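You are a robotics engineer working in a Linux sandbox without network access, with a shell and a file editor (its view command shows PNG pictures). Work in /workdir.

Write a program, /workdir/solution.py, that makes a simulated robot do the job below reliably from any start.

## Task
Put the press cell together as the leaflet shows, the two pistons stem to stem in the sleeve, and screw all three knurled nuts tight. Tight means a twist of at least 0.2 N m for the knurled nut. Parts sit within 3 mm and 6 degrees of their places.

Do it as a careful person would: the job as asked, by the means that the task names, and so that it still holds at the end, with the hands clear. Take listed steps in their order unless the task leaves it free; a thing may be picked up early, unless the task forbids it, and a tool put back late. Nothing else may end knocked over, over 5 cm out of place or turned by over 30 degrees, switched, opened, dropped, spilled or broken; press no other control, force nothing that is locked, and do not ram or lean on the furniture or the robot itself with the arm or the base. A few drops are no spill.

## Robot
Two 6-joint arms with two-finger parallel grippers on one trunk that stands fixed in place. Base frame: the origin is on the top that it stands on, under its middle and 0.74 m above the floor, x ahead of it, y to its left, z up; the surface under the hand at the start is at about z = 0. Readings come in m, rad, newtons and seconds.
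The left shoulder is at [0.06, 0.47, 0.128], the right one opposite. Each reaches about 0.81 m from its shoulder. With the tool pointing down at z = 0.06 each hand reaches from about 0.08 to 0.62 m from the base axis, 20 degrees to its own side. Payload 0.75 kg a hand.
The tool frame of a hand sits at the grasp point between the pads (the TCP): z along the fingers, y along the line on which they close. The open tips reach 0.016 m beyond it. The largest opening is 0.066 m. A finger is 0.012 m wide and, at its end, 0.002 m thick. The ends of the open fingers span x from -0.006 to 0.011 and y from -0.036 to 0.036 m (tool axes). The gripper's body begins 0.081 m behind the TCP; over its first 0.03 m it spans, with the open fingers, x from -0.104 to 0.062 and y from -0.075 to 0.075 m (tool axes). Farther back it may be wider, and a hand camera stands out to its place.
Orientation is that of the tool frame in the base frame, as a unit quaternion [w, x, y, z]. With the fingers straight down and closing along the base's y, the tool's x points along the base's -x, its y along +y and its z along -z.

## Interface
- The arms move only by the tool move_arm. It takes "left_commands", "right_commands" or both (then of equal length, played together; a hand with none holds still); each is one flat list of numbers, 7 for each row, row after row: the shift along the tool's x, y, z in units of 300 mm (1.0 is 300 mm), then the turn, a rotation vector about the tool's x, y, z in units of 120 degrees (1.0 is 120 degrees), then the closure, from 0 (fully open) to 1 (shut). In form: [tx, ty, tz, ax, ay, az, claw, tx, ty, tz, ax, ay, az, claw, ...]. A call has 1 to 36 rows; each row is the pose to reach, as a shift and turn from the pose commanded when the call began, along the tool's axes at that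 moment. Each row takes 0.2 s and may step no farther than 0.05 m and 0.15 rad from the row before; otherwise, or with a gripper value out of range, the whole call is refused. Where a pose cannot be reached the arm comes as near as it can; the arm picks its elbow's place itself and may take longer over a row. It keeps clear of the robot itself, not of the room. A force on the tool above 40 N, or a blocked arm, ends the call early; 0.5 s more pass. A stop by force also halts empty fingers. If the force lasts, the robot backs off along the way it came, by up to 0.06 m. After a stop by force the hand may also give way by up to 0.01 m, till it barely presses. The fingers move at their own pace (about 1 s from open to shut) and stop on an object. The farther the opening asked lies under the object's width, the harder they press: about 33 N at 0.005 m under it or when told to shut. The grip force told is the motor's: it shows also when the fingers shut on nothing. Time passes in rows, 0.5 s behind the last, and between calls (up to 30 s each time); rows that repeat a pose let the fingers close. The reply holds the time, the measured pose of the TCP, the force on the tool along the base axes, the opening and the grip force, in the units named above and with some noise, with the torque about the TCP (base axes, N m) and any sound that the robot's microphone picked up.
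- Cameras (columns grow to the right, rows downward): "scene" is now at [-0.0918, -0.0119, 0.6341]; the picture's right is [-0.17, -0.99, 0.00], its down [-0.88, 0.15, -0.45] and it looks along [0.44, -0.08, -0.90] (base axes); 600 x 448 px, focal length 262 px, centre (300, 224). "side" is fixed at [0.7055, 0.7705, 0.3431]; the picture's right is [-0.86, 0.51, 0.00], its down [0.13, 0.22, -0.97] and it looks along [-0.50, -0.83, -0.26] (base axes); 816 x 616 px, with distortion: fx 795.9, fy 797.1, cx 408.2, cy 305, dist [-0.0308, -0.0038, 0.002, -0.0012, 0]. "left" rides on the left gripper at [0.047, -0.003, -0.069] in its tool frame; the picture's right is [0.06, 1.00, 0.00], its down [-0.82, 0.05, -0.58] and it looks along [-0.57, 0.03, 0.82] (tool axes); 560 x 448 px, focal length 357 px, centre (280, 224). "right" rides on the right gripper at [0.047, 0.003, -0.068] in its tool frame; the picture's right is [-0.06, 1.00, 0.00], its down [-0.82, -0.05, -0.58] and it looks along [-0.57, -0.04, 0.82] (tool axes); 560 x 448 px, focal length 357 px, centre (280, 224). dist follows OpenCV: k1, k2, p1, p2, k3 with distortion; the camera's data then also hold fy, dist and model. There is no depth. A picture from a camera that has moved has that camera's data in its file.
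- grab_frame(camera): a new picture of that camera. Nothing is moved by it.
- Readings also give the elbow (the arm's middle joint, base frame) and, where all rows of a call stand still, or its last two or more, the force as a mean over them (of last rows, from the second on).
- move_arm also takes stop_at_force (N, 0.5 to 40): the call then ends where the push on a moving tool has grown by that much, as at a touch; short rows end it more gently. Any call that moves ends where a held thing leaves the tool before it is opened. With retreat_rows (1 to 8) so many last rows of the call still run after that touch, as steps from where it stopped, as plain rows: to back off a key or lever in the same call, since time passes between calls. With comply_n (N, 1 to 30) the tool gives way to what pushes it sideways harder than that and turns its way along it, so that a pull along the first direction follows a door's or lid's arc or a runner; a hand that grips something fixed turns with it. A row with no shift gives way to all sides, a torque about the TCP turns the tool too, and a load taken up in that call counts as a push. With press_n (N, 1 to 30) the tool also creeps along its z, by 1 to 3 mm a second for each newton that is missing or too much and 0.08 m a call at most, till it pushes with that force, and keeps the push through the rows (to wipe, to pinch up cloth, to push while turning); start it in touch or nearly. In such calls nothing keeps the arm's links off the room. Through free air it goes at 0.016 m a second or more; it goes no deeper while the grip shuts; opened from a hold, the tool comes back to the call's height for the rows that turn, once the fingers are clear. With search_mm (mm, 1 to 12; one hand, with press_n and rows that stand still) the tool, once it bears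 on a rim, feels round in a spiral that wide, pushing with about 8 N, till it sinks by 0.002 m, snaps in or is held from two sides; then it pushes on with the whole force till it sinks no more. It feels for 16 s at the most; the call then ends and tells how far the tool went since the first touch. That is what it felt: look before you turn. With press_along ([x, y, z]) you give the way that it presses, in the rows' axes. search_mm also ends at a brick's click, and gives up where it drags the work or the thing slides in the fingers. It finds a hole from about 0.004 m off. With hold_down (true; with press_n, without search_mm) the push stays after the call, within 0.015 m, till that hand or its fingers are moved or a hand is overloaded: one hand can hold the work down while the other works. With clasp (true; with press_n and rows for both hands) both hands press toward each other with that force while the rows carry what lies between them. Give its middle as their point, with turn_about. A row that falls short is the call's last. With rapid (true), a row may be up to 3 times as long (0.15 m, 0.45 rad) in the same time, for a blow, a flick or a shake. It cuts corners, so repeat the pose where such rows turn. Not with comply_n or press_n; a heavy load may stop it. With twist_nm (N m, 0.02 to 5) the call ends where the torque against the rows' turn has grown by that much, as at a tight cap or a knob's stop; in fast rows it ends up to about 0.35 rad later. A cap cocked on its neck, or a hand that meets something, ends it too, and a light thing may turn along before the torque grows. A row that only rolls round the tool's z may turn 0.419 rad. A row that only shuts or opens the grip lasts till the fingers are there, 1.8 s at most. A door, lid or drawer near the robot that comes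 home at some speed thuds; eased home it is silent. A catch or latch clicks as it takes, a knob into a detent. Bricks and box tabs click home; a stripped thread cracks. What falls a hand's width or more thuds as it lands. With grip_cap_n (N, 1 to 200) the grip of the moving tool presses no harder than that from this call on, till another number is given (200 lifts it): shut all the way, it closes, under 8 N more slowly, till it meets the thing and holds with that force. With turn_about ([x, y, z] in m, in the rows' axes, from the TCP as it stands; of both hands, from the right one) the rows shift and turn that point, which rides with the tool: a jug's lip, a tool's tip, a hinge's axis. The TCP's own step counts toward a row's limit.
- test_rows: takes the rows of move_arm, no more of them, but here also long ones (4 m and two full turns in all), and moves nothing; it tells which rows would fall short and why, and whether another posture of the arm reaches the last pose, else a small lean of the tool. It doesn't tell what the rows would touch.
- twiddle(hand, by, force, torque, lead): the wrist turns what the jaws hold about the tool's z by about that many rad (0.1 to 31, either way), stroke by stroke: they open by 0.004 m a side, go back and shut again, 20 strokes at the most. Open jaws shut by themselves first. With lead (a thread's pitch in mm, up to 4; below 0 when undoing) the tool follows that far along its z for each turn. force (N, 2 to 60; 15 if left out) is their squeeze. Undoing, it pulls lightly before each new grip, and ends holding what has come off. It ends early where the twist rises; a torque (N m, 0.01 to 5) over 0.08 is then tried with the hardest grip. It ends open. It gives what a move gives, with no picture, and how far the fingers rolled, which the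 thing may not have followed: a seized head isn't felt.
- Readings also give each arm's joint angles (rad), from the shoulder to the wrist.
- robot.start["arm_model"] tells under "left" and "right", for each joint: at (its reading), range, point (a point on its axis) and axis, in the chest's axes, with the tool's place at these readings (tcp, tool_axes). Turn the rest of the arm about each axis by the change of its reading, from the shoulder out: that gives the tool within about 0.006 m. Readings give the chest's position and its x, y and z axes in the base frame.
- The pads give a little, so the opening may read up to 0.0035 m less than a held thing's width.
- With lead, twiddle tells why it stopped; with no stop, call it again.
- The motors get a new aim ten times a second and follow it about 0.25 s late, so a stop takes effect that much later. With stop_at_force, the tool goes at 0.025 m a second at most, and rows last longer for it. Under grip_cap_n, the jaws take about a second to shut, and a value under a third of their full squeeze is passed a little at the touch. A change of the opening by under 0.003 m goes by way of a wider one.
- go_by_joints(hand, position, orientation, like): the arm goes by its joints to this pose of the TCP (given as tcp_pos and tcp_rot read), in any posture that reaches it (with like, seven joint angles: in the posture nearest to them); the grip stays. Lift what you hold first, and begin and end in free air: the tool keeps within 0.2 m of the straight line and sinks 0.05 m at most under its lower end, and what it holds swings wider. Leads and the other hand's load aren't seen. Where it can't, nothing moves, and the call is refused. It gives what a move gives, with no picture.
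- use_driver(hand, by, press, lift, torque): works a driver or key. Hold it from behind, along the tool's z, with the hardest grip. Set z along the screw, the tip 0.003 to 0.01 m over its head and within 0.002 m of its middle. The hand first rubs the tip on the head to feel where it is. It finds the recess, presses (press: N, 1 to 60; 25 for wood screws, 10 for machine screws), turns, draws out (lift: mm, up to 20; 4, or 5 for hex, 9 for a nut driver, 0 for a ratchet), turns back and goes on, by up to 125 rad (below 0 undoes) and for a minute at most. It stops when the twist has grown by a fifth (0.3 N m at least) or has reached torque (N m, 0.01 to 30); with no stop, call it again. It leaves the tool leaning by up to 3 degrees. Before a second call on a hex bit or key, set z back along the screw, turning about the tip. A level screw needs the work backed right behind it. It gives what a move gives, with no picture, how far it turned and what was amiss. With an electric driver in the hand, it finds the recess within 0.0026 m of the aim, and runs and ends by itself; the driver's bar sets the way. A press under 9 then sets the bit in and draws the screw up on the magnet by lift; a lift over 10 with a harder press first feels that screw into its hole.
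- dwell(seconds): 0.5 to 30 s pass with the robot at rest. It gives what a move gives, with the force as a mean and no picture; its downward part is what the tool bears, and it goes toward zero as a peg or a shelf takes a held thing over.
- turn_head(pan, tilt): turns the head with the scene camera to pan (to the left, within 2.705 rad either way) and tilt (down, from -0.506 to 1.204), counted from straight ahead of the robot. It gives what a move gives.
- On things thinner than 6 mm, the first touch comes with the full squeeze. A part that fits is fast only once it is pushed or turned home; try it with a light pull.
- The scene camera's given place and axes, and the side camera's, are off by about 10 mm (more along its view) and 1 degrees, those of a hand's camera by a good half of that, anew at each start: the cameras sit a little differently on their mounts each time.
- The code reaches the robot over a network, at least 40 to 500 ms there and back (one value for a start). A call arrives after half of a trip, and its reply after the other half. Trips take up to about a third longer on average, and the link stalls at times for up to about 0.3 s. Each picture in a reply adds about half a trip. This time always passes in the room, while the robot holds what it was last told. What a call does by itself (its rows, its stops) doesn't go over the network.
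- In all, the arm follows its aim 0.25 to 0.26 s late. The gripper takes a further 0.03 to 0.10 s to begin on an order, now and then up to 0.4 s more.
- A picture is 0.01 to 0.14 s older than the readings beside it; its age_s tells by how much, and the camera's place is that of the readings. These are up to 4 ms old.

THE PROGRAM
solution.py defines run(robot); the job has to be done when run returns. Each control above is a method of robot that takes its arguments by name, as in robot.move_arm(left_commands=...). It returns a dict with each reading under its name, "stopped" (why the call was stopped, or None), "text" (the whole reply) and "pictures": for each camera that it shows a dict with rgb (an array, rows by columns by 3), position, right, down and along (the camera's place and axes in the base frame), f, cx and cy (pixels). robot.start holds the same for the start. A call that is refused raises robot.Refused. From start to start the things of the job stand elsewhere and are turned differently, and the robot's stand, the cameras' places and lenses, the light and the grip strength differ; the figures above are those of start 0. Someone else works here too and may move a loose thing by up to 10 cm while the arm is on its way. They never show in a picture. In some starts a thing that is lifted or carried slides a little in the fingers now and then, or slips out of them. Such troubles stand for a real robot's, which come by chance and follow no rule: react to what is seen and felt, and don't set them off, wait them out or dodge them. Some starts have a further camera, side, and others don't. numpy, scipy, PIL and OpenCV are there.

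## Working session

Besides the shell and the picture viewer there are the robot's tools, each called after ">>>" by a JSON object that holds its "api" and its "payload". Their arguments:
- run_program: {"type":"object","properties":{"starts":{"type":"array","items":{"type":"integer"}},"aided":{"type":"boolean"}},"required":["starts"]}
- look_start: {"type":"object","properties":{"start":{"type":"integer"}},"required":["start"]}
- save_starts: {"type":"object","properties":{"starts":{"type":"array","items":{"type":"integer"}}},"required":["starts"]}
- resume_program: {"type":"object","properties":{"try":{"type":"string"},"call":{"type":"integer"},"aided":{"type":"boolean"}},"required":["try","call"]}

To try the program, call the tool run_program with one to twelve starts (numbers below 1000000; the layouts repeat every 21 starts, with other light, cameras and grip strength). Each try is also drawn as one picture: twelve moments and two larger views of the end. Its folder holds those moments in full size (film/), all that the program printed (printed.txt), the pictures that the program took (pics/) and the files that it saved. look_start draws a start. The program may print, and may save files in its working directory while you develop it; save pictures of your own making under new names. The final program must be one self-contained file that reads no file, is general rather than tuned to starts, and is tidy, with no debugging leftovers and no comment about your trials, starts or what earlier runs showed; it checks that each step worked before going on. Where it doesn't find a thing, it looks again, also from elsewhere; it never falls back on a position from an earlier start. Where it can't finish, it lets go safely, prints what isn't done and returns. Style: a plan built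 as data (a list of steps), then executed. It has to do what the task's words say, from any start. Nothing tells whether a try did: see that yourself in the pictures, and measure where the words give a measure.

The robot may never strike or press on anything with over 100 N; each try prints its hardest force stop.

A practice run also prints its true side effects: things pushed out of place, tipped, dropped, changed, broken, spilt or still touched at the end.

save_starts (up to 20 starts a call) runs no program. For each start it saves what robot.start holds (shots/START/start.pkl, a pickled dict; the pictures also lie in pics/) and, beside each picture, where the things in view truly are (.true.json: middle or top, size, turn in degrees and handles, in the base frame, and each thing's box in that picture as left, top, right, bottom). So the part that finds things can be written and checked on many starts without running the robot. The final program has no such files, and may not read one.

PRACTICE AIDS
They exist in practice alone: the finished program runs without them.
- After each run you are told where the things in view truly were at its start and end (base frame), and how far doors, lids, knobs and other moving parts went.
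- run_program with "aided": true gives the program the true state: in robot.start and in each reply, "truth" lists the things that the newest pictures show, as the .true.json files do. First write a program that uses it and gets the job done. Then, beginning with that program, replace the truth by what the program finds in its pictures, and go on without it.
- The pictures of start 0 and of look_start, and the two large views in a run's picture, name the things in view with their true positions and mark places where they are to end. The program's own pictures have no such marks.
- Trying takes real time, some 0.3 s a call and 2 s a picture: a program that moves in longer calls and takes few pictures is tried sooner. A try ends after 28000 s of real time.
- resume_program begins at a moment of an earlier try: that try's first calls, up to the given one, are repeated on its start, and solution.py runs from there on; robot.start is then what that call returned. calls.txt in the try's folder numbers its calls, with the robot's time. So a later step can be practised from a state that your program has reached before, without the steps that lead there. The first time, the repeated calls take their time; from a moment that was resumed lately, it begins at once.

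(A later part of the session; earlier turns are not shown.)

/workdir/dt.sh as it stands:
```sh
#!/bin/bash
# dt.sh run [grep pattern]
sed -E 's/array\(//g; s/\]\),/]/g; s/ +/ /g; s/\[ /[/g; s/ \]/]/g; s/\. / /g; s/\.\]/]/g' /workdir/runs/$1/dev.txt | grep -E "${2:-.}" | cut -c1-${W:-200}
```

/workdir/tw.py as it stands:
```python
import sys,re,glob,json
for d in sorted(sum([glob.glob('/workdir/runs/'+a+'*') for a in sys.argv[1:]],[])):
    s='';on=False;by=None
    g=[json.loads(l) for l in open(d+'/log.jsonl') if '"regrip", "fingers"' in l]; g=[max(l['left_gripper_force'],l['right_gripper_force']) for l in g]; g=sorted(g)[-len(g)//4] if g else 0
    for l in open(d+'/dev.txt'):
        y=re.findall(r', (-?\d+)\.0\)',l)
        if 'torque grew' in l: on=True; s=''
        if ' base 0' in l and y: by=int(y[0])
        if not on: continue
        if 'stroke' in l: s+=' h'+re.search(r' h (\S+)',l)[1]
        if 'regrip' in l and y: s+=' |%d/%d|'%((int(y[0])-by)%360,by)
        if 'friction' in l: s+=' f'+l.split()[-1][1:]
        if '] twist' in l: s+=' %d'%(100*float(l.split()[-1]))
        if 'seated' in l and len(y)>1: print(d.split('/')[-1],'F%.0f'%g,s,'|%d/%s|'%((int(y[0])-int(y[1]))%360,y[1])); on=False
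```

>>> {"api": "run_program", "payload": {"starts": [0,2,5,6,7,8,9,10,11,12,13,14], "aided": true}}

```text
start 0: the program ran to its end; ended at 1272 s after 604 calls; force stops 0; side effects: none; picture: runs/027_start0/film.png
truly, at the start (base frame, m): press cell base middle [0.256, -0.127, 0.062], turned 60.0 degrees; insulating cup middle [0.11, 0.005, 0.006], turned 88.0 degrees; cell piston middle [0.042, -0.23, 0.018], turned 99.0 degrees; pellet sleeve middle [-0.005, -0.292, 0.02], turned -13.0 degrees; steel jacket middle [0.304, -0.26, 0.015], turned -162.0 degrees; cell piston middle [0.385, 0.025, 0.018], turned 40.0 degrees; insulating cup middle [0.284, 0.0, 0.006], turned 117.0 degrees; three-armed top plate middle [0.147, 0.224, 0.006], turned -88.0 degrees; knurled nut middle [0.325, 0.15, 0.009], turned 78.0 degrees; knurled nut middle [0.04, 0.075, 0.009], turned 115.0 degrees; knurled nut middle [0.22, 0.363, 0.009], turned -88.0 degrees
truly, at the end (base frame, m): press cell base middle [0.254, -0.129, 0.062], turned 60.0 degrees; insulating cup middle [0.254, -0.13, 0.02], turned 82.0 degrees; cell piston middle [0.255, -0.13, 0.04], turned -110.0 degrees; pellet sleeve middle [0.255, -0.13, 0.056], turned -92.0 degrees; steel jacket middle [0.254, -0.13, 0.051], turned -174.0 degrees; cell piston middle [0.255, -0.13, 0.076], turned -87.0 degrees; insulating cup middle [0.255, -0.129, 0.096], turned 107.0 degrees; three-armed top plate middle [0.254, -0.14, 0.108], turned 180.0 degrees; knurled nut middle [0.216, -0.107, 0.123], turned -159.0 degrees; knurled nut middle [0.292, -0.108, 0.123], turned -67.0 degrees; knurled nut middle [0.254, -0.173, 0.123], turned 14.0 degrees
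  the left arm was stopped: stopped in row 6 (left hand): the held thing left the tool; the commanded pose is now the measured one

start 2: the program ran to its end; ended at 1115 s after 505 calls; force stops 0; side effects: none; picture: runs/027_start2/film.png
truly, at the start (base frame, m): press cell base middle [0.162, -0.064, 0.062], turned 117.0 degrees; insulating cup middle [0.402, 0.13, 0.006], turned 133.0 degrees; cell piston middle [0.34, 0.305, 0.018], turned 127.0 degrees; pellet sleeve middle [0.451, 0.027, 0.02], turned 15.0 degrees; steel jacket middle [0.219, 0.166, 0.015], turned -112.0 degrees; cell piston middle [0.391, -0.413, 0.018], turned 152.0 degrees; insulating cup middle [0.237, -0.251, 0.006], turned -127.0 degrees; three-armed top plate middle [0.35, -0.544, 0.006], turned 176.0 degrees; knurled nut middle [0.343, -0.149, 0.009], turned 118.0 degrees; knurled nut middle [0.199, -0.412, 0.009], turned 124.0 degrees; knurled nut middle [0.41, -0.309, 0.009], turned 46.0 degrees; leaflet middle [0.606, -0.158, 0.133], turned -86.0 degrees
truly, at the end (base frame, m): press cell base middle [0.157, -0.068, 0.062], turned 112.0 degrees; insulating cup middle [0.157, -0.068, 0.02], turned 148.0 degrees; cell piston middle [0.157, -0.068, 0.076], turned -155.0 degrees; pellet sleeve middle [0.157, -0.068, 0.056], turned -33.0 degrees; steel jacket middle [0.157, -0.068, 0.051], turned 31.0 degrees; cell piston middle [0.157, -0.067, 0.04], turned -172.0 degrees; insulating cup middle [0.157, -0.068, 0.096], turned -94.0 degrees; three-armed top plate middle [0.165, -0.074, 0.108], turned -128.0 degrees; knurled nut middle [0.163, -0.024, 0.123], turned -66.0 degrees; knurled nut middle [0.192, -0.095, 0.123], turned -44.0 degrees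; knurled nut middle [0.116, -0.085, 0.123], turned -111.0 degrees

start 5: the program ran to its end; ended at 1134 s after 528 calls; force stops 0; side effects: none; picture: runs/027_start5/film.png
truly, at the start (base frame, m): press cell base middle [0.078, -0.113, 0.062], turned -110.0 degrees; insulating cup middle [0.202, -0.184, 0.006], turned 34.0 degrees; cell piston middle [0.212, -0.08, 0.018], turned -91.0 degrees; pellet sleeve middle [0.112, 0.1, 0.02], turned 145.0 degrees; steel jacket middle [0.245, 0.23, 0.015], turned 25.0 degrees; cell piston middle [0.56, -0.339, 0.018], turned -46.0 degrees; insulating cup middle [0.334, -0.25, 0.006], turned -44.0 degrees; three-armed top plate middle [0.407, -0.184, 0.006], turned 55.0 degrees; knurled nut middle [0.274, -0.425, 0.009], turned -114.0 degrees; knurled nut middle [0.447, -0.349, 0.009], turned 21.0 degrees; knurled nut middle [0.354, -0.436, 0.009], turned -129.0 degrees; leaflet middle [0.481, 0.05, 0.133], turned -55.0 degrees
truly, at the end (base frame, m): press cell base middle [0.077, -0.115, 0.062], turned -111.0 degrees; insulating cup middle [0.077, -0.115, 0.02], turned 140.0 degrees; cell piston middle [0.077, -0.115, 0.04], turned -97.0 degrees; pellet sleeve middle [0.077, -0.115, 0.056], turned 171.0 degrees; steel jacket middle [0.077, -0.115, 0.051], turned -120.0 degrees; cell piston middle [0.077, -0.115, 0.076], turned 60.0 degrees; insulating cup middle [0.077, -0.115, 0.096], turned 17.0 degrees; three-armed top plate middle [0.069, -0.121, 0.108], turned 129.0 degrees; knurled nut middle [0.043, -0.143, 0.123], turned 111.0 degrees; knurled nut middle [0.07, -0.072, 0.123], turned 102.0 degrees; knurled nut middle [0.118, -0.131, 0.123], turned 87.0 degrees

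start 6: the program ran to its end; ended at 657 s after 202 calls; force stops 0; side effects: none; picture: runs/027_start6/film.png
truly, at the start (base frame, m): press cell base middle [0.237, -0.376, 0.062], turned 100.0 degrees; insulating cup middle [0.268, 0.123, 0.006], turned 23.0 degrees; cell piston middle [0.169, -0.075, 0.018], turned -55.0 degrees; pellet sleeve middle [0.16, -0.235, 0.02], turned 78.0 degrees; steel jacket middle [0.186, -0.01, 0.015], turned -157.0 degrees; cell piston middle [0.278, -0.1, 0.018], turned -31.0 degrees; insulating cup middle [0.405, -0.195, 0.006], turned -30.0 degrees; three-armed top plate middle [0.573, -0.342, 0.006], turned 22.0 degrees; knurled nut middle [0.377, -0.103, 0.009], turned 137.0 degrees; knurled nut middle [0.402, -0.42, 0.009], turned -125.0 degrees; knurled nut middle [0.361, -0.477, 0.009], turned -1.0 degrees; leaflet middle [0.546, 0.032, 0.133], turned -38.0 degrees
truly, at the end (base frame, m): press cell base middle [0.237, -0.376, 0.062], turned 100.0 degrees; insulating cup middle [0.268, 0.123, 0.006], turned 23.0 degrees; cell piston middle [0.169, -0.075, 0.018], turned -55.0 degrees; pellet sleeve middle [0.16, -0.235, 0.02], turned 78.0 degrees; steel jacket middle [0.186, -0.01, 0.015], turned -157.0 degrees; cell piston middle [0.278, -0.1, 0.018], turned -31.0 degrees; insulating cup middle [0.405, -0.195, 0.006], turned -30.0 degrees; three-armed top plate middle [0.573, -0.342, 0.006], turned 22.0 degrees; knurled nut middle [0.377, -0.103, 0.009], turned 137.0 degrees; knurled nut middle [0.402, -0.42, 0.009], turned -125.0 degrees; knurled nut middle [0.361, -0.477, 0.009], turned -1.0 degrees
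  the two hands saw the base in different places
  the two hands saw the base in different places
  the two hands saw the base in different places
  the two hands saw the base in different places
  the two hands saw the base in different places
  the two hands saw the base in different places
Not done lower cup, open side up, in the ring

start 7: the program ran to its end; ended at 518 s after 253 calls; force stops 5, the hardest at 46 N; side effects: none; picture: runs/027_start7/film.png
truly, at the start (base frame, m): press cell base middle [0.27, -0.044, 0.062], turned -77.0 degrees; insulating cup middle [0.171, 0.199, 0.006], turned 61.0 degrees; cell piston middle [0.115, -0.131, 0.018], turned -36.0 degrees; pellet sleeve middle [0.103, -0.03, 0.02], turned 162.0 degrees; steel jacket middle [0.124, 0.038, 0.015], turned -70.0 degrees; cell piston middle [0.437, -0.132, 0.018], turned -154.0 degrees; insulating cup middle [0.202, -0.153, 0.006], turned -49.0 degrees; three-armed top plate middle [0.189, -0.297, 0.006], turned 160.0 degrees; knurled nut middle [0.366, -0.174, 0.009], turned 55.0 degrees; knurled nut middle [0.358, -0.296, 0.009], turned -95.0 degrees; knurled nut middle [0.478, -0.327, 0.009], turned -163.0 degrees; leaflet middle [0.463, 0.057, 0.133], turned -41.0 degrees
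truly, at the end (base frame, m): press cell base middle [0.271, -0.044, 0.062], turned -76.0 degrees; insulating cup middle [0.271, -0.044, 0.02], turned 115.0 degrees; cell piston middle [0.298, -0.224, 0.018], turned -63.0 degrees; pellet sleeve middle [0.103, -0.03, 0.02], turned 162.0 degrees; steel jacket middle [0.124, 0.038, 0.015], turned -70.0 degrees; cell piston middle [0.437, -0.132, 0.018], turned -154.0 degrees; insulating cup middle [0.202, -0.153, 0.006], turned -49.0 degrees; three-armed top plate middle [0.189, -0.297, 0.006], turned 160.0 degrees; knurled nut middle [0.366, -0.174, 0.009], turned 55.0 degrees; knurled nut middle [0.358, -0.296, 0.009], turned -95.0 degrees; knurled nut middle [0.478, -0.327, 0.009], turned -163.0 degrees
  the right arm was stopped: stopped in row 13 (right hand): the force on the tool passed its limit at 41 N (the readings are from after the stop); the commanded pose is now the measured one
  the right arm was stopped: stopped in row 13 (right hand): the force on the tool passed its limit at 40 N (the readings are from after the stop); the commanded pose is now the measured one
  the right arm did not get to the posture asked for
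  the right arm was stopped: stopped in row 11 (right hand): the force on the tool passed its limit at 46 N (the readings are from after the stop); the commanded pose is now the measured one
  the right arm did not get to the posture asked for
  the right arm was stopped: stopped in row 11 (right hand): the force on the tool passed its limit at 40 N (the readings are from after the stop); the commanded pose is now the measured one
  the right arm was stopped: stopped in row 9 (right hand): the held thing left the tool; the commanded pose is now the measured one
  the right arm was stopped: stopped in row 12 (right hand): the force on the tool passed its limit at 46 N (the readings are from after the stop); the commanded pose is now the measured one
Not done lower piston, stem up, in the cup

start 8: the program ran to its end; ended at 1534 s after 697 calls; force stops 0; side effects: none; picture: runs/027_start8/film.png
truly, at the start (base frame, m): press cell base middle [0.46, 0.25, 0.062], turned -76.0 degrees; insulating cup middle [0.489, -0.03, 0.006], turned -103.0 degrees; cell piston middle [0.223, 0.181, 0.018], turned -35.0 degrees; pellet sleeve middle [0.24, 0.014, 0.02], turned 117.0 degrees; steel jacket middle [0.179, -0.076, 0.015], turned 87.0 degrees; cell piston middle [0.516, -0.243, 0.018], turned -6.0 degrees; insulating cup middle [0.374, -0.243, 0.006], turned -55.0 degrees; three-armed top plate middle [0.499, -0.543, 0.006], turned -150.0 degrees; knurled nut middle [0.253, -0.241, 0.009], turned 99.0 degrees; knurled nut middle [0.507, -0.296, 0.009], turned 66.0 degrees; knurled nut middle [0.11, -0.27, 0.009], turned 105.0 degrees; leaflet middle [0.724, -0.104, 0.133], turned -89.0 degrees
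truly, at the end (base frame, m): press cell base middle [0.456, 0.252, 0.062], turned -82.0 degrees; insulating cup middle [0.456, 0.252, 0.02], turned -38.0 degrees; cell piston middle [0.456, 0.252, 0.04], turned -28.0 degrees; pellet sleeve middle [0.456, 0.252, 0.056], turned 160.0 degrees; steel jacket middle [0.456, 0.252, 0.051], turned -71.0 degrees; cell piston middle [0.457, 0.252, 0.076], turned 9.0 degrees; insulating cup middle [0.456, 0.251, 0.096], turned 128.0 degrees; three-armed top plate middle [0.467, 0.253, 0.108], turned -83.0 degrees; knurled nut middle [0.429, 0.287, 0.123], turned -56.0 degrees; knurled nut middle [0.5, 0.258, 0.123], turned -62.0 degrees; knurled nut middle [0.439, 0.212, 0.123], turned -84.0 degrees
  the left arm did not get to the posture asked for
  the plate is not where it was seen last
  the right arm was stopped: stopped in row 8 (right hand): the held thing left the tool; the commanded pose is now the measured one

start 9: the program ran to its end; ended at 640 s after 275 calls; force stops 0; side effects: none; picture: runs/027_start9/film.png
truly, at the start (base frame, m): press cell base middle [0.137, -0.114, 0.062], turned 50.0 degrees; insulating cup middle [-0.022, 0.228, 0.006], turned -16.0 degrees; cell piston middle [0.284, -0.034, 0.018], turned -154.0 degrees; pellet sleeve middle [0.097, 0.269, 0.02], turned 131.0 degrees; steel jacket middle [0.147, 0.028, 0.015], turned -62.0 degrees; cell piston middle [0.49, -0.213, 0.018], turned -130.0 degrees; insulating cup middle [0.201, -0.219, 0.006], turned -73.0 degrees; three-armed top plate middle [0.375, -0.35, 0.006], turned -125.0 degrees; knurled nut middle [0.419, -0.174, 0.009], turned 90.0 degrees; knurled nut middle [0.303, -0.157, 0.009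], turned 108.0 degrees; knurled nut middle [0.47, -0.151, 0.009], turned 8.0 degrees; leaflet middle [0.44, 0.123, 0.133], turned -42.0 degrees
truly, at the end (base frame, m): press cell base middle [0.137, -0.114, 0.062], turned 50.0 degrees; insulating cup middle [0.137, -0.114, 0.02], turned -76.0 degrees; cell piston middle [0.137, -0.114, 0.04], turned 116.0 degrees; pellet sleeve middle [0.137, -0.114, 0.056], turned -55.0 degrees; steel jacket middle [0.137, -0.115, 0.051], turned -42.0 degrees; cell piston middle [0.227, -0.322, 0.015], turned 12.0 degrees; insulating cup middle [0.201, -0.219, 0.006], turned -73.0 degrees; three-armed top plate middle [0.375, -0.35, 0.006], turned -125.0 degrees; knurled nut middle [0.419, -0.174, 0.009], turned 90.0 degrees; knurled nut middle [0.303, -0.157, 0.009], turned 108.0 degrees; knurled nut middle [0.47, -0.151, 0.009], turned 8.0 degrees; leaflet middle [0.44, 0.123, 0.133], turned -42.0 degrees
  the right arm was stopped: stopped in row 6 (right hand): the held thing left the tool; the commanded pose is now the measured one
  the fingers did not close on the piston as expected
  the fingers did not close on the piston as expected
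  the fingers did not close on the piston as expected
  the right arm did not get to the posture asked for
  the fingers did not close on the piston as expected
  the fingers did not close on the piston as expected
Not done upper piston, stem down, in the sleeve

start 10: the program ran to its end; ended at 1177 s after 516 calls; force stops 0; side effects: none; picture: runs/027_start10/film.png
truly, at the start (base frame, m): press cell base middle [0.175, -0.191, 0.062], turned -49.0 degrees; insulating cup middle [0.219, -0.064, 0.006], turned -45.0 degrees; cell piston middle [0.102, 0.004, 0.018], turned 101.0 degrees; pellet sleeve middle [0.308, 0.021, 0.02], turned -127.0 degrees; steel jacket middle [0.004, 0.111, 0.015], turned -154.0 degrees; cell piston middle [0.161, 0.06, 0.018], turned 42.0 degrees; insulating cup middle [0.35, -0.223, 0.006], turned -55.0 degrees; three-armed top plate middle [0.27, -0.357, 0.006], turned 81.0 degrees; knurled nut middle [0.595, -0.107, 0.009], turned 49.0 degrees; knurled nut middle [0.421, -0.09, 0.009], turned -34.0 degrees; knurled nut middle [0.379, -0.148, 0.009], turned -177.0 degrees; leaflet middle [0.41, 0.172, 0.133], turned -43.0 degrees
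truly, at the end (base frame, m): press cell base middle [0.173, -0.194, 0.062], turned -51.0 degrees; insulating cup middle [0.173, -0.194, 0.02], turned 121.0 degrees; cell piston middle [0.173, -0.193, 0.04], turned -87.0 degrees; pellet sleeve middle [0.172, -0.193, 0.056], turned 99.0 degrees; steel jacket middle [0.172, -0.194, 0.051], turned 5.0 degrees; cell piston middle [0.172, -0.193, 0.076], turned -92.0 degrees; insulating cup middle [0.172, -0.193, 0.096], turned -54.0 degrees; three-armed top plate middle [0.164, -0.19, 0.108], turned 69.0 degrees; knurled nut middle [0.207, -0.166, 0.123], turned 51.0 degrees; knurled nut middle [0.18, -0.237, 0.123], turned 124.0 degrees; knurled nut middle [0.131, -0.178, 0.123], turned -4.0 degrees; leaflet middle [0.41, 0.172, 0.133], turned -43.0 degrees
  the piston is not where it was seen last

start 11: the program ran to its end; ended at 1058 s after 539 calls; force stops 0; side effects: none; picture: runs/027_start11/film.png
truly, at the start (base frame, m): press cell base middle [0.262, 0.129, 0.062], turned 174.0 degrees; insulating cup middle [0.199, -0.077, 0.006], turned -11.0 degrees; cell piston middle [0.147, -0.328, 0.018], turned -145.0 degrees; pellet sleeve middle [0.09, -0.042, 0.02], turned 55.0 degrees; steel jacket middle [0.031, -0.226, 0.015], turned 63.0 degrees; cell piston middle [0.0, 0.25, 0.018], turned -81.0 degrees; insulating cup middle [0.155, 0.19, 0.006], turned 93.0 degrees; three-armed top plate middle [-0.056, 0.167, 0.006], turned -179.0 degrees; knurled nut middle [0.089, 0.193, 0.009], turned 144.0 degrees; knurled nut middle [0.09, 0.092, 0.009], turned 50.0 degrees; knurled nut middle [0.174, 0.26, 0.009], turned -77.0 degrees
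truly, at the end (base frame, m): press cell base middle [0.267, 0.132, 0.062], turned 169.0 degrees; insulating cup middle [0.266, 0.132, 0.02], turned 9.0 degrees; cell piston middle [0.267, 0.131, 0.076], turned -162.0 degrees; pellet sleeve middle [0.266, 0.131, 0.056], turned 61.0 degrees; steel jacket middle [0.266, 0.131, 0.051], turned 33.0 degrees; cell piston middle [0.266, 0.131, 0.04], turned 134.0 degrees; insulating cup middle [0.266, 0.131, 0.096], turned 118.0 degrees; three-armed top plate middle [0.277, 0.135, 0.108], turned -71.0 degrees; knurled nut middle [0.258, 0.089, 0.123], turned -45.0 degrees; knurled nut middle [0.234, 0.161, 0.123], turned -137.0 degrees; knurled nut middle [0.308, 0.146, 0.123], turned 110.0 degrees
  the cup is not where it was seen last
  the right arm was stopped: stopped in row 22 (right hand): the held thing left the tool; the commanded pose is now the measured one

start 12: the program ran to its end; ended at 1551 s after 725 calls; force stops 0; side effects: none; picture: runs/027_start12/film.png
truly, at the start (base frame, m): press cell base middle [0.382, 0.048, 0.062], turned -89.0 degrees; insulating cup middle [0.128, 0.001, 0.006], turned -180.0 degrees; cell piston middle [0.225, -0.063, 0.018], turned 178.0 degrees; pellet sleeve middle [0.401, -0.14, 0.02], turned 64.0 degrees; steel jacket middle [0.152, 0.058, 0.015], turned -89.0 degrees; cell piston middle [0.037, -0.323, 0.018], turned -120.0 degrees; insulating cup middle [0.233, -0.354, 0.006], turned -124.0 degrees; three-armed top plate middle [0.209, -0.596, 0.006], turned -149.0 degrees; knurled nut middle [0.299, -0.277, 0.009], turned 141.0 degrees; knurled nut middle [0.41, -0.375, 0.009], turned 178.0 degrees; knurled nut middle [0.089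, -0.204, 0.009], turned 156.0 degrees; leaflet middle [0.552, -0.147, 0.133], turned -89.0 degrees
truly, at the end (base frame, m): press cell base middle [0.379, 0.05, 0.062], turned -97.0 degrees; insulating cup middle [0.379, 0.05, 0.02], turned -51.0 degrees; cell piston middle [0.379, 0.05, 0.04], turned -166.0 degrees; pellet sleeve middle [0.379, 0.05, 0.056], turned 13.0 degrees; steel jacket middle [0.379, 0.05, 0.051], turned -83.0 degrees; cell piston middle [0.379, 0.05, 0.076], turned -39.0 degrees; insulating cup middle [0.379, 0.05, 0.096], turned 84.0 degrees; three-armed top plate middle [0.373, 0.042, 0.108], turned 143.0 degrees; knurled nut middle [0.361, 0.09, 0.123], turned -38.0 degrees; knurled nut middle [0.422, 0.045, 0.123], turned -68.0 degrees; knurled nut middle [0.352, 0.015, 0.123], turned -70.0 degrees
  the fingers did not close on the cup as expected
  the cup is not where it was seen last
  the cup does not enter its seat
  the left arm did not get to the posture asked for

start 13: the program ran to its end; ended at 1173 s after 537 calls; force stops 0; side effects: none; picture: runs/027_start13/film.png
truly, at the start (base frame, m): press cell base middle [0.199, -0.026, 0.062], turned -172.0 degrees; insulating cup middle [0.02, 0.138, 0.006], turned 63.0 degrees; cell piston middle [0.07, -0.161, 0.018], turned -175.0 degrees; pellet sleeve middle [0.236, -0.156, 0.02], turned -37.0 degrees; steel jacket middle [0.131, 0.138, 0.015], turned 128.0 degrees; cell piston middle [0.284, -0.295, 0.018], turned 151.0 degrees; insulating cup middle [0.397, -0.204, 0.006], turned -75.0 degrees; three-armed top plate middle [0.138, -0.281, 0.006], turned -106.0 degrees; knurled nut middle [0.377, -0.43, 0.009], turned -140.0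 degrees; knurled nut middle [0.588, -0.308, 0.009], turned 155.0 degrees; knurled nut middle [0.329, -0.153, 0.009], turned 47.0 degrees
truly, at the end (base frame, m): press cell base middle [0.194, -0.03, 0.062], turned -167.0 degrees; insulating cup middle [0.194, -0.03, 0.02], turned 126.0 degrees; cell piston middle [0.194, -0.03, 0.04], turned -141.0 degrees; pellet sleeve middle [0.194, -0.03, 0.056], turned 99.0 degrees; steel jacket middle [0.195, -0.031, 0.051], turned 31.0 degrees; cell piston middle [0.194, -0.03, 0.076], turned 55.0 degrees; insulating cup middle [0.194, -0.03, 0.096], turned -94.0 degrees; three-armed top plate middle [0.201, -0.023, 0.108], turned -47.0 degrees; knurled nut middle [0.152, -0.017, 0.123], turned 89.0 degrees; knurled nut middle [0.226, 0.0, 0.123], turned -3.0 degrees; knurled nut middle [0.203, -0.073, 0.123], turned -146.0 degrees

start 14: the program ran to its end; ended at 1181 s after 583 calls; force stops 0; side effects: none; picture: runs/027_start14/film.png
truly, at the start (base frame, m): press cell base middle [0.321, 0.066, 0.062], turned 162.0 degrees; insulating cup middle [0.47, 0.113, 0.006], turned -106.0 degrees; cell piston middle [0.573, -0.063, 0.018], turned -159.0 degrees; pellet sleeve middle [0.214, 0.044, 0.02], turned 118.0 degrees; steel jacket middle [0.473, 0.024, 0.015], turned 146.0 degrees; cell piston middle [0.396, -0.352, 0.018], turned 125.0 degrees; insulating cup middle [0.4, -0.221, 0.006], turned -119.0 degrees; three-armed top plate middle [0.383, -0.07, 0.006], turned 4.0 degrees; knurled nut middle [0.209, -0.09, 0.009], turned 57.0 degrees; knurled nut middle [0.464, -0.252, 0.009], turned -48.0 degrees; knurled nut middle [0.479, -0.371, 0.009], turned 24.0 degrees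; leaflet middle [0.714, -0.023, 0.133], turned -88.0 degrees
truly, at the end (base frame, m): press cell base middle [0.312, 0.066, 0.062], turned 152.0 degrees; insulating cup middle [0.313, 0.066, 0.02], turned -162.0 degrees; cell piston middle [0.312, 0.066, 0.04], turned -142.0 degrees; pellet sleeve middle [0.313, 0.067, 0.056], turned 126.0 degrees; steel jacket middle [0.313, 0.066, 0.051], turned 27.0 degrees; cell piston middle [0.313, 0.067, 0.076], turned -71.0 degrees; insulating cup middle [0.313, 0.067, 0.096], turned -92.0 degrees; three-armed top plate middle [0.307, 0.075, 0.108], turned 32.0 degrees; knurled nut middle [0.289, 0.103, 0.123], turned -151.0 degrees; knurled nut middle [0.356, 0.067, 0.123], turned 171.0 degrees; knurled nut middle [0.292, 0.027, 0.123], turned -141.0 degrees
```

```bash
cd /workdir; python3 tw.py 027 | sed 's/027_start//' | cut -c1-230
```

```text
0 F33  h0.0 f.025 |148/62| 33 44 |141/61|
0 F33  h0.0 f.054 |315/61| 35 22 14 12 26 |314/61|
0 F33  h0.0 f.020 |237/60| 19 15 26 33 |233/60|
10 F33  h0.0 f.036 |54/-49| 17 25 34 |47/-49|
10 F33  h0.0 f.030 |177/-49| 28 28 |174/-49|
10 F33  h0.0 f.056 |108/-51| 31 34 |102/-51|
11 F23  h0.0 f0.000 |56/173| 27 12 20 16 28 |55/173|
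11 F23  h0.0 f.030 |148/173| 12 22 16 14 26 25 |146/167|
11 F23  h0.0 f.006 |305/169| 26 19 16 9 19 19 |301/169| 14 16 31 |301/169|
12 F28  h0.0 f.025 |70/-93| 23 28 38 |59/-93|
12 F28  h0.0 f.030 |36/-96| 24 28 |27/-96|
12 F28  h0.0 f.028 |31/-95| 12 20 28 28 |29/-97|
13 F26  h0.0 f.015 |259/-166| 31 26 |256/-167|
13 F26  h0.0 f.029 |27/-167| 17 12 20 22 26 19 |22/-167| 24 |21/-167|
13 F26  h0.0 f.031 |174/-167| 16 15 24 32 |164/-167|
14 F22  h0.0 f.019 |64/151| 19 28 18 17 17 34 |56/151|
14 F22  h0.0 f.020 |69/150| 23 14 12 18 23 17 |68/150| 16 8 16 16 15 13 |67/150| 20 24 18 10 11 24 |66/150|
14 F22  h0.0 f.025 |20/152| 24 18 14 17 24 |19/152|
2 F25  h0.0 f.000 |184/115| 43 22 20 22 30 |182/115|
2 F25  h0.0 f.036 |144/114| 12 17 31 35 |136/113|
2 F25  h0.0 f.005 |205/112| 23 27 |204/112|
5 F33  h0.0 f.004 |215/-109| 26 33 |212/-109|
5 F33  h0.0 f.000 |222/-109| 26 39 |221/-109|
5 F33  h0.0 f.051 |207/-111| 14 18 28 27 |198/-111|
8 F33  h0.0 f.015 |28/-78| 28 18 14 37 |26/-78|
8 F33  h0.0 f.041 |4/-82| 36 30 |359/-82|
8 F33  h0.0 f.015 |21/-82| 28 32 |20/-82|
```

```bash
cd /workdir; grep -h 'arms apart' runs/02[67]_*/dev.txt | sed 's/.*apart//; s/  */ /g' | tr '\n' ' '; echo; W=150 ./dt.sh 027_start7 | sed -n '/STEP lower piston/,$p' | grep -E 'leg|TROUBLE' | sed 's/(the readings.*//' | head -8; grep TROUBLE runs/027_start7/dev.txt | sed "s/.*\['/['/" | head -3
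```

```text
 [-2.6 0.2 0. 0. 0. -0.7]  [-4.4 0.3 0. 0. 0. -0.4]  [4.6 3. 0. 0. 0. 0.7]  [ -1.6 -12.2 0. 0. 0. -1. ]  [ 5.3 -1.8 0. 0. 0. 0.7]  [2.6 1. 0. 0. 0. 1. ]  [ -0.7 -16.5 0. 0. 0. -1.7]  [-4.1 1.4 0. 0. 0. -0.3]  [1.1 2. 0. 0. 0. 0. ]  [9.5 1.5 0. 0. 0. 0.8]  [13.9 -9.3 0. 0. 0. -1.8]  [-6.2 -2.8 0. 0. 0. -2. ]  [ 0.9 20.2 0. 0. 0. -0.1]  [ 1.5 21. 0. 0. 0. -0.3]  [ 2.5 19.9 0. 0. 0. -0. ]  [ 2.3 20.1 0. 0. 0. -0. ]  [ 2.7 21.2 0. 0. 0. -0.2]  [ 1.6 20.4 0. 0. 0. -0.1]  [ 11. -13. 0. 0. 0. -0.3]  [ -2.2 -12.5 0. 0. 0. -0.9]  [-10.6 6.4 0. 0. 0. -1.1] 
[82 194s] leg piston [115.6 -128.6 18.4] right grip 0 65 cost 3.0 4.7 0.0 None
[96 228s] TROUBLE the right arm was stopped: stopped in row 13 (right hand): the force on the tool passed its limit at 41 N 
[111 252s] leg piston [298.6 -219.8 18] right grip 0 65 cost 3.2 4.7 0.0 None
[124 287s] TROUBLE the right arm was stopped: stopped in row 13 (right hand): the force on the tool passed its limit at 40 N 
[137 307s] TROUBLE the right arm did not get to the posture asked for ['stand_back', 'park', 'travel', 'follow', 'play']
[141 313s] leg piston [297.8 -221.3 18] right grip 0 65 cost 3.2 4.7 0.0 None
[156 347s] TROUBLE the right arm was stopped: stopped in row 11 (right hand): the force on the tool passed its limit at 46 N 
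[169 366s] TROUBLE the right arm did not get to the posture asked for ['stand_back', 'park', 'travel', 'follow', 'play']
['carry_out', 'insert', 'approach', 'glide', 'play']
['carry_out', 'insert', 'approach', 'glide', 'play']
['stand_back', 'park', 'travel', 'follow', 'play']
```

```bash
cd /workdir && ls && wc -l src/* && cat mk.sh && cat dev/e20.py && cat dev/tail.py && cat dt.sh
```

```text
__pycache__
dev
dt.sh
mk.sh
pics
pu.py
runs
shots
solution.py
src
start0
tw.py
v
  100 src/00_head.py
  122 src/10_kin.py
  127 src/20_shapes.py
   75 src/21_parts.py
  129 src/30_room.py
  170 src/40_vision.py
  120 src/45_finding.py
   64 src/50_calib.py
  167 src/60_arm.py
   94 src/65_grips.py
  172 src/70_bench.py
  144 src/72_survey.py
   38 src/75_routes.py
  255 src/80_handling.py
  129 src/85_screw.py
   99 src/90_plan.py
 2005 total
#!/bin/bash
cd /workdir; cat src/[0-9]*.py dev/tail.py "$@" > solution.py; python3 -m py_compile solution.py
UPTO = 10
def body(b):
    attempt(b.clear_the_view); rest(b)
def rest(b):
    for st in PLAN[sum(p.seated for p in b.parts):UPTO]:
        log('STEP', st.name, time.strftime('%H:%M:%S'))
        if not achieve(b, st): log('GAVE UP'); print('Not done', st.name); return
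    recover(b); log('END', time.strftime('%H:%M:%S'))
def run(robot): harness(robot, body)


# ======================= dev harness
import json, pickle, time, traceback, os
np.set_printoptions(suppress=True, linewidth=200, precision=1)
KIND = {'insulating cup': 'cup', 'cell piston': 'piston', 'pellet sleeve': 'sleeve', 'steel jacket': 'jacket', 'three-armed top plate': 'plate', 'knurled nut': 'nut'}
class Proxy:
    def __init__(s, robot):
        s.r = robot; s.start = robot.start; s.Refused = robot.Refused; s.n = 0; s.f = open('log.jsonl', 'w'); s.truth = robot.start.get('truth'); s.last = robot.start; s.bench = None; s.states = {}
    def __getattr__(s, name):
        def call(**kw):
            if s.bench is not None: s.states[s.n] = dump(s.bench)
            r = getattr(s.r, name)(**kw); s.n += 1
            if 'left_tcp_pos' in r: s.last = r
            if r.get('truth'): s.truth = r['truth']
            d = {k: v for k, v in r.items() if k not in ('pictures', 'arm_model') and (k != 'text' or name == 'twiddle' or len(kw) > 1 or r.get('stopped'))}
            d.update(n=s.n, call=name, kw={k: (len(v) // 7 if k.endswith('commands') else v) for k, v in kw.items()}, by=[f.name for f in traceback.extract_stack()[-7:-1]])
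            s.f.write(json.dumps(d) + '\n'); s.f.flush()
            if r.get('stopped'): log(name, 'STOPPED', r['stopped'])
            return r
        return call
def dump(b):
    return dict(base=b.base, leaflet=b.leaflet, parts=[{k: v for k, v in vars(p).items() if k != 'shape'} for p in b.parts], extra={k: v for k, v in vars(b).items() if isinstance(v, (np.ndarray, float, int))},
                arms=[dict(told=a.calibration.told_mount, mount=a.calibration.mount, root=a.build.root, zeros=a.build.zeros, aim=a.aim, q=a.q, width=a.width, opening=a.opening, fh=a.free_height, hold=a.hold, grip=a.grip and tuple(a.grip), part=b.parts.index(a.part) if a.part else None) for a in b.arms])
def restore(b, s):
    vars(b).update(s['extra']); b.base, b.leaflet, b.parts = rigid(s['base']), s['leaflet'], []
    for d in s['parts']: b.parts.append(Part(d['kind'], d['pose'])); vars(b.parts[-1]).update(d, pose=rigid(d['pose']))
    for a, d in zip(b.arms, s['arms']):
        c = a.calibration; c.told_mount, c.mount, c.build = d['told'], d['mount'], Build(a.side, d['root'], d['zeros'])
        a.free_height = d.get('fh', 0.0); a.grip = d.get('grip') and Grip(*d['grip'])
        a.aim, a.opening, a.hold, a.part, a.q, a.width = d['aim'], d['opening'], None if d['hold'] is None else rigid(d['hold']), None if d['part'] is None else b.parts[d['part']], d['q'], d['width']
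def from_truth(b, th):
    b.leaflet = pose(turn(2, 89 * DEG), [-.17, -.043, 0]) @ pose(p=[0, -.0965, 0])
    for t in th:
        T = pose(turn(2, t.get('yaw', 0) * DEG), [*t['centre'][:2], 0])
        if t['name'] == 'press cell base': b.base = T
        elif t['name'] == 'leaflet': b.leaflet = T @ pose(p=[0, -.0965, 0])
        elif t['name'] in KIND:
            k = KIND[t['name']]
            if k == 'plate': T = T @ pose(p=[0, -.0102, 0])
            b.parts.append(Part(k, T @ upside_down(k) if t['tilt'] > 90 else T))
def hull(b): b.table = cv2.convexHull((np.array([p.middle[:2] for p in b.parts] + [b.base[:2, 3], (0, .47), (0, -.47), (.16, .47), (.16, -.47)]) / MM).astype(np.float32))
def log(*a):
    with open('dev.txt', 'a') as f: print('[%d %.0fs]' % (PX.n, PX.last['time_s']), *a, file=f)
def true_of(kind, near):
    c = [t for t in PX.truth or [] if KIND.get(t['name'], t['name']) == kind]
    if not c: return None
    t = min(c, key=lambda t: norm(np.array(t['centre']) - near)); return np.array(t['centre']) * 1e3, t['tilt'], t.get('yaw')
def six(T): return to_six(T) * np.r_[[1e3] * 3, [1 / DEG] * 3]
def harness(robot, body, resume=None):
    global PX
    PX = Proxy(robot); b = PX.bench = Bench(PX)
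    if resume: restore(b, pickle.load(open(f'/workdir/runs/{resume[0]}/states.pkl', 'rb'))[resume[1]]); PX.n += resume[1]
    try: body(b)
    except Exception: log(traceback.format_exc()); print(traceback.format_exc()[-600:])
    PX.states[PX.n] = dump(b); pickle.dump(PX.states, open('states.pkl', 'wb'))
#!/bin/bash
# dt.sh run [grep pattern]
sed -E 's/array\(//g; s/\]\),/]/g; s/ +/ /g; s/\[ /[/g; s/ \]/]/g; s/\. / /g; s/\.\]/]/g' /workdir/runs/$1/dev.txt | grep -E "${2:-.}" | cut -c1-${W:-200}
```

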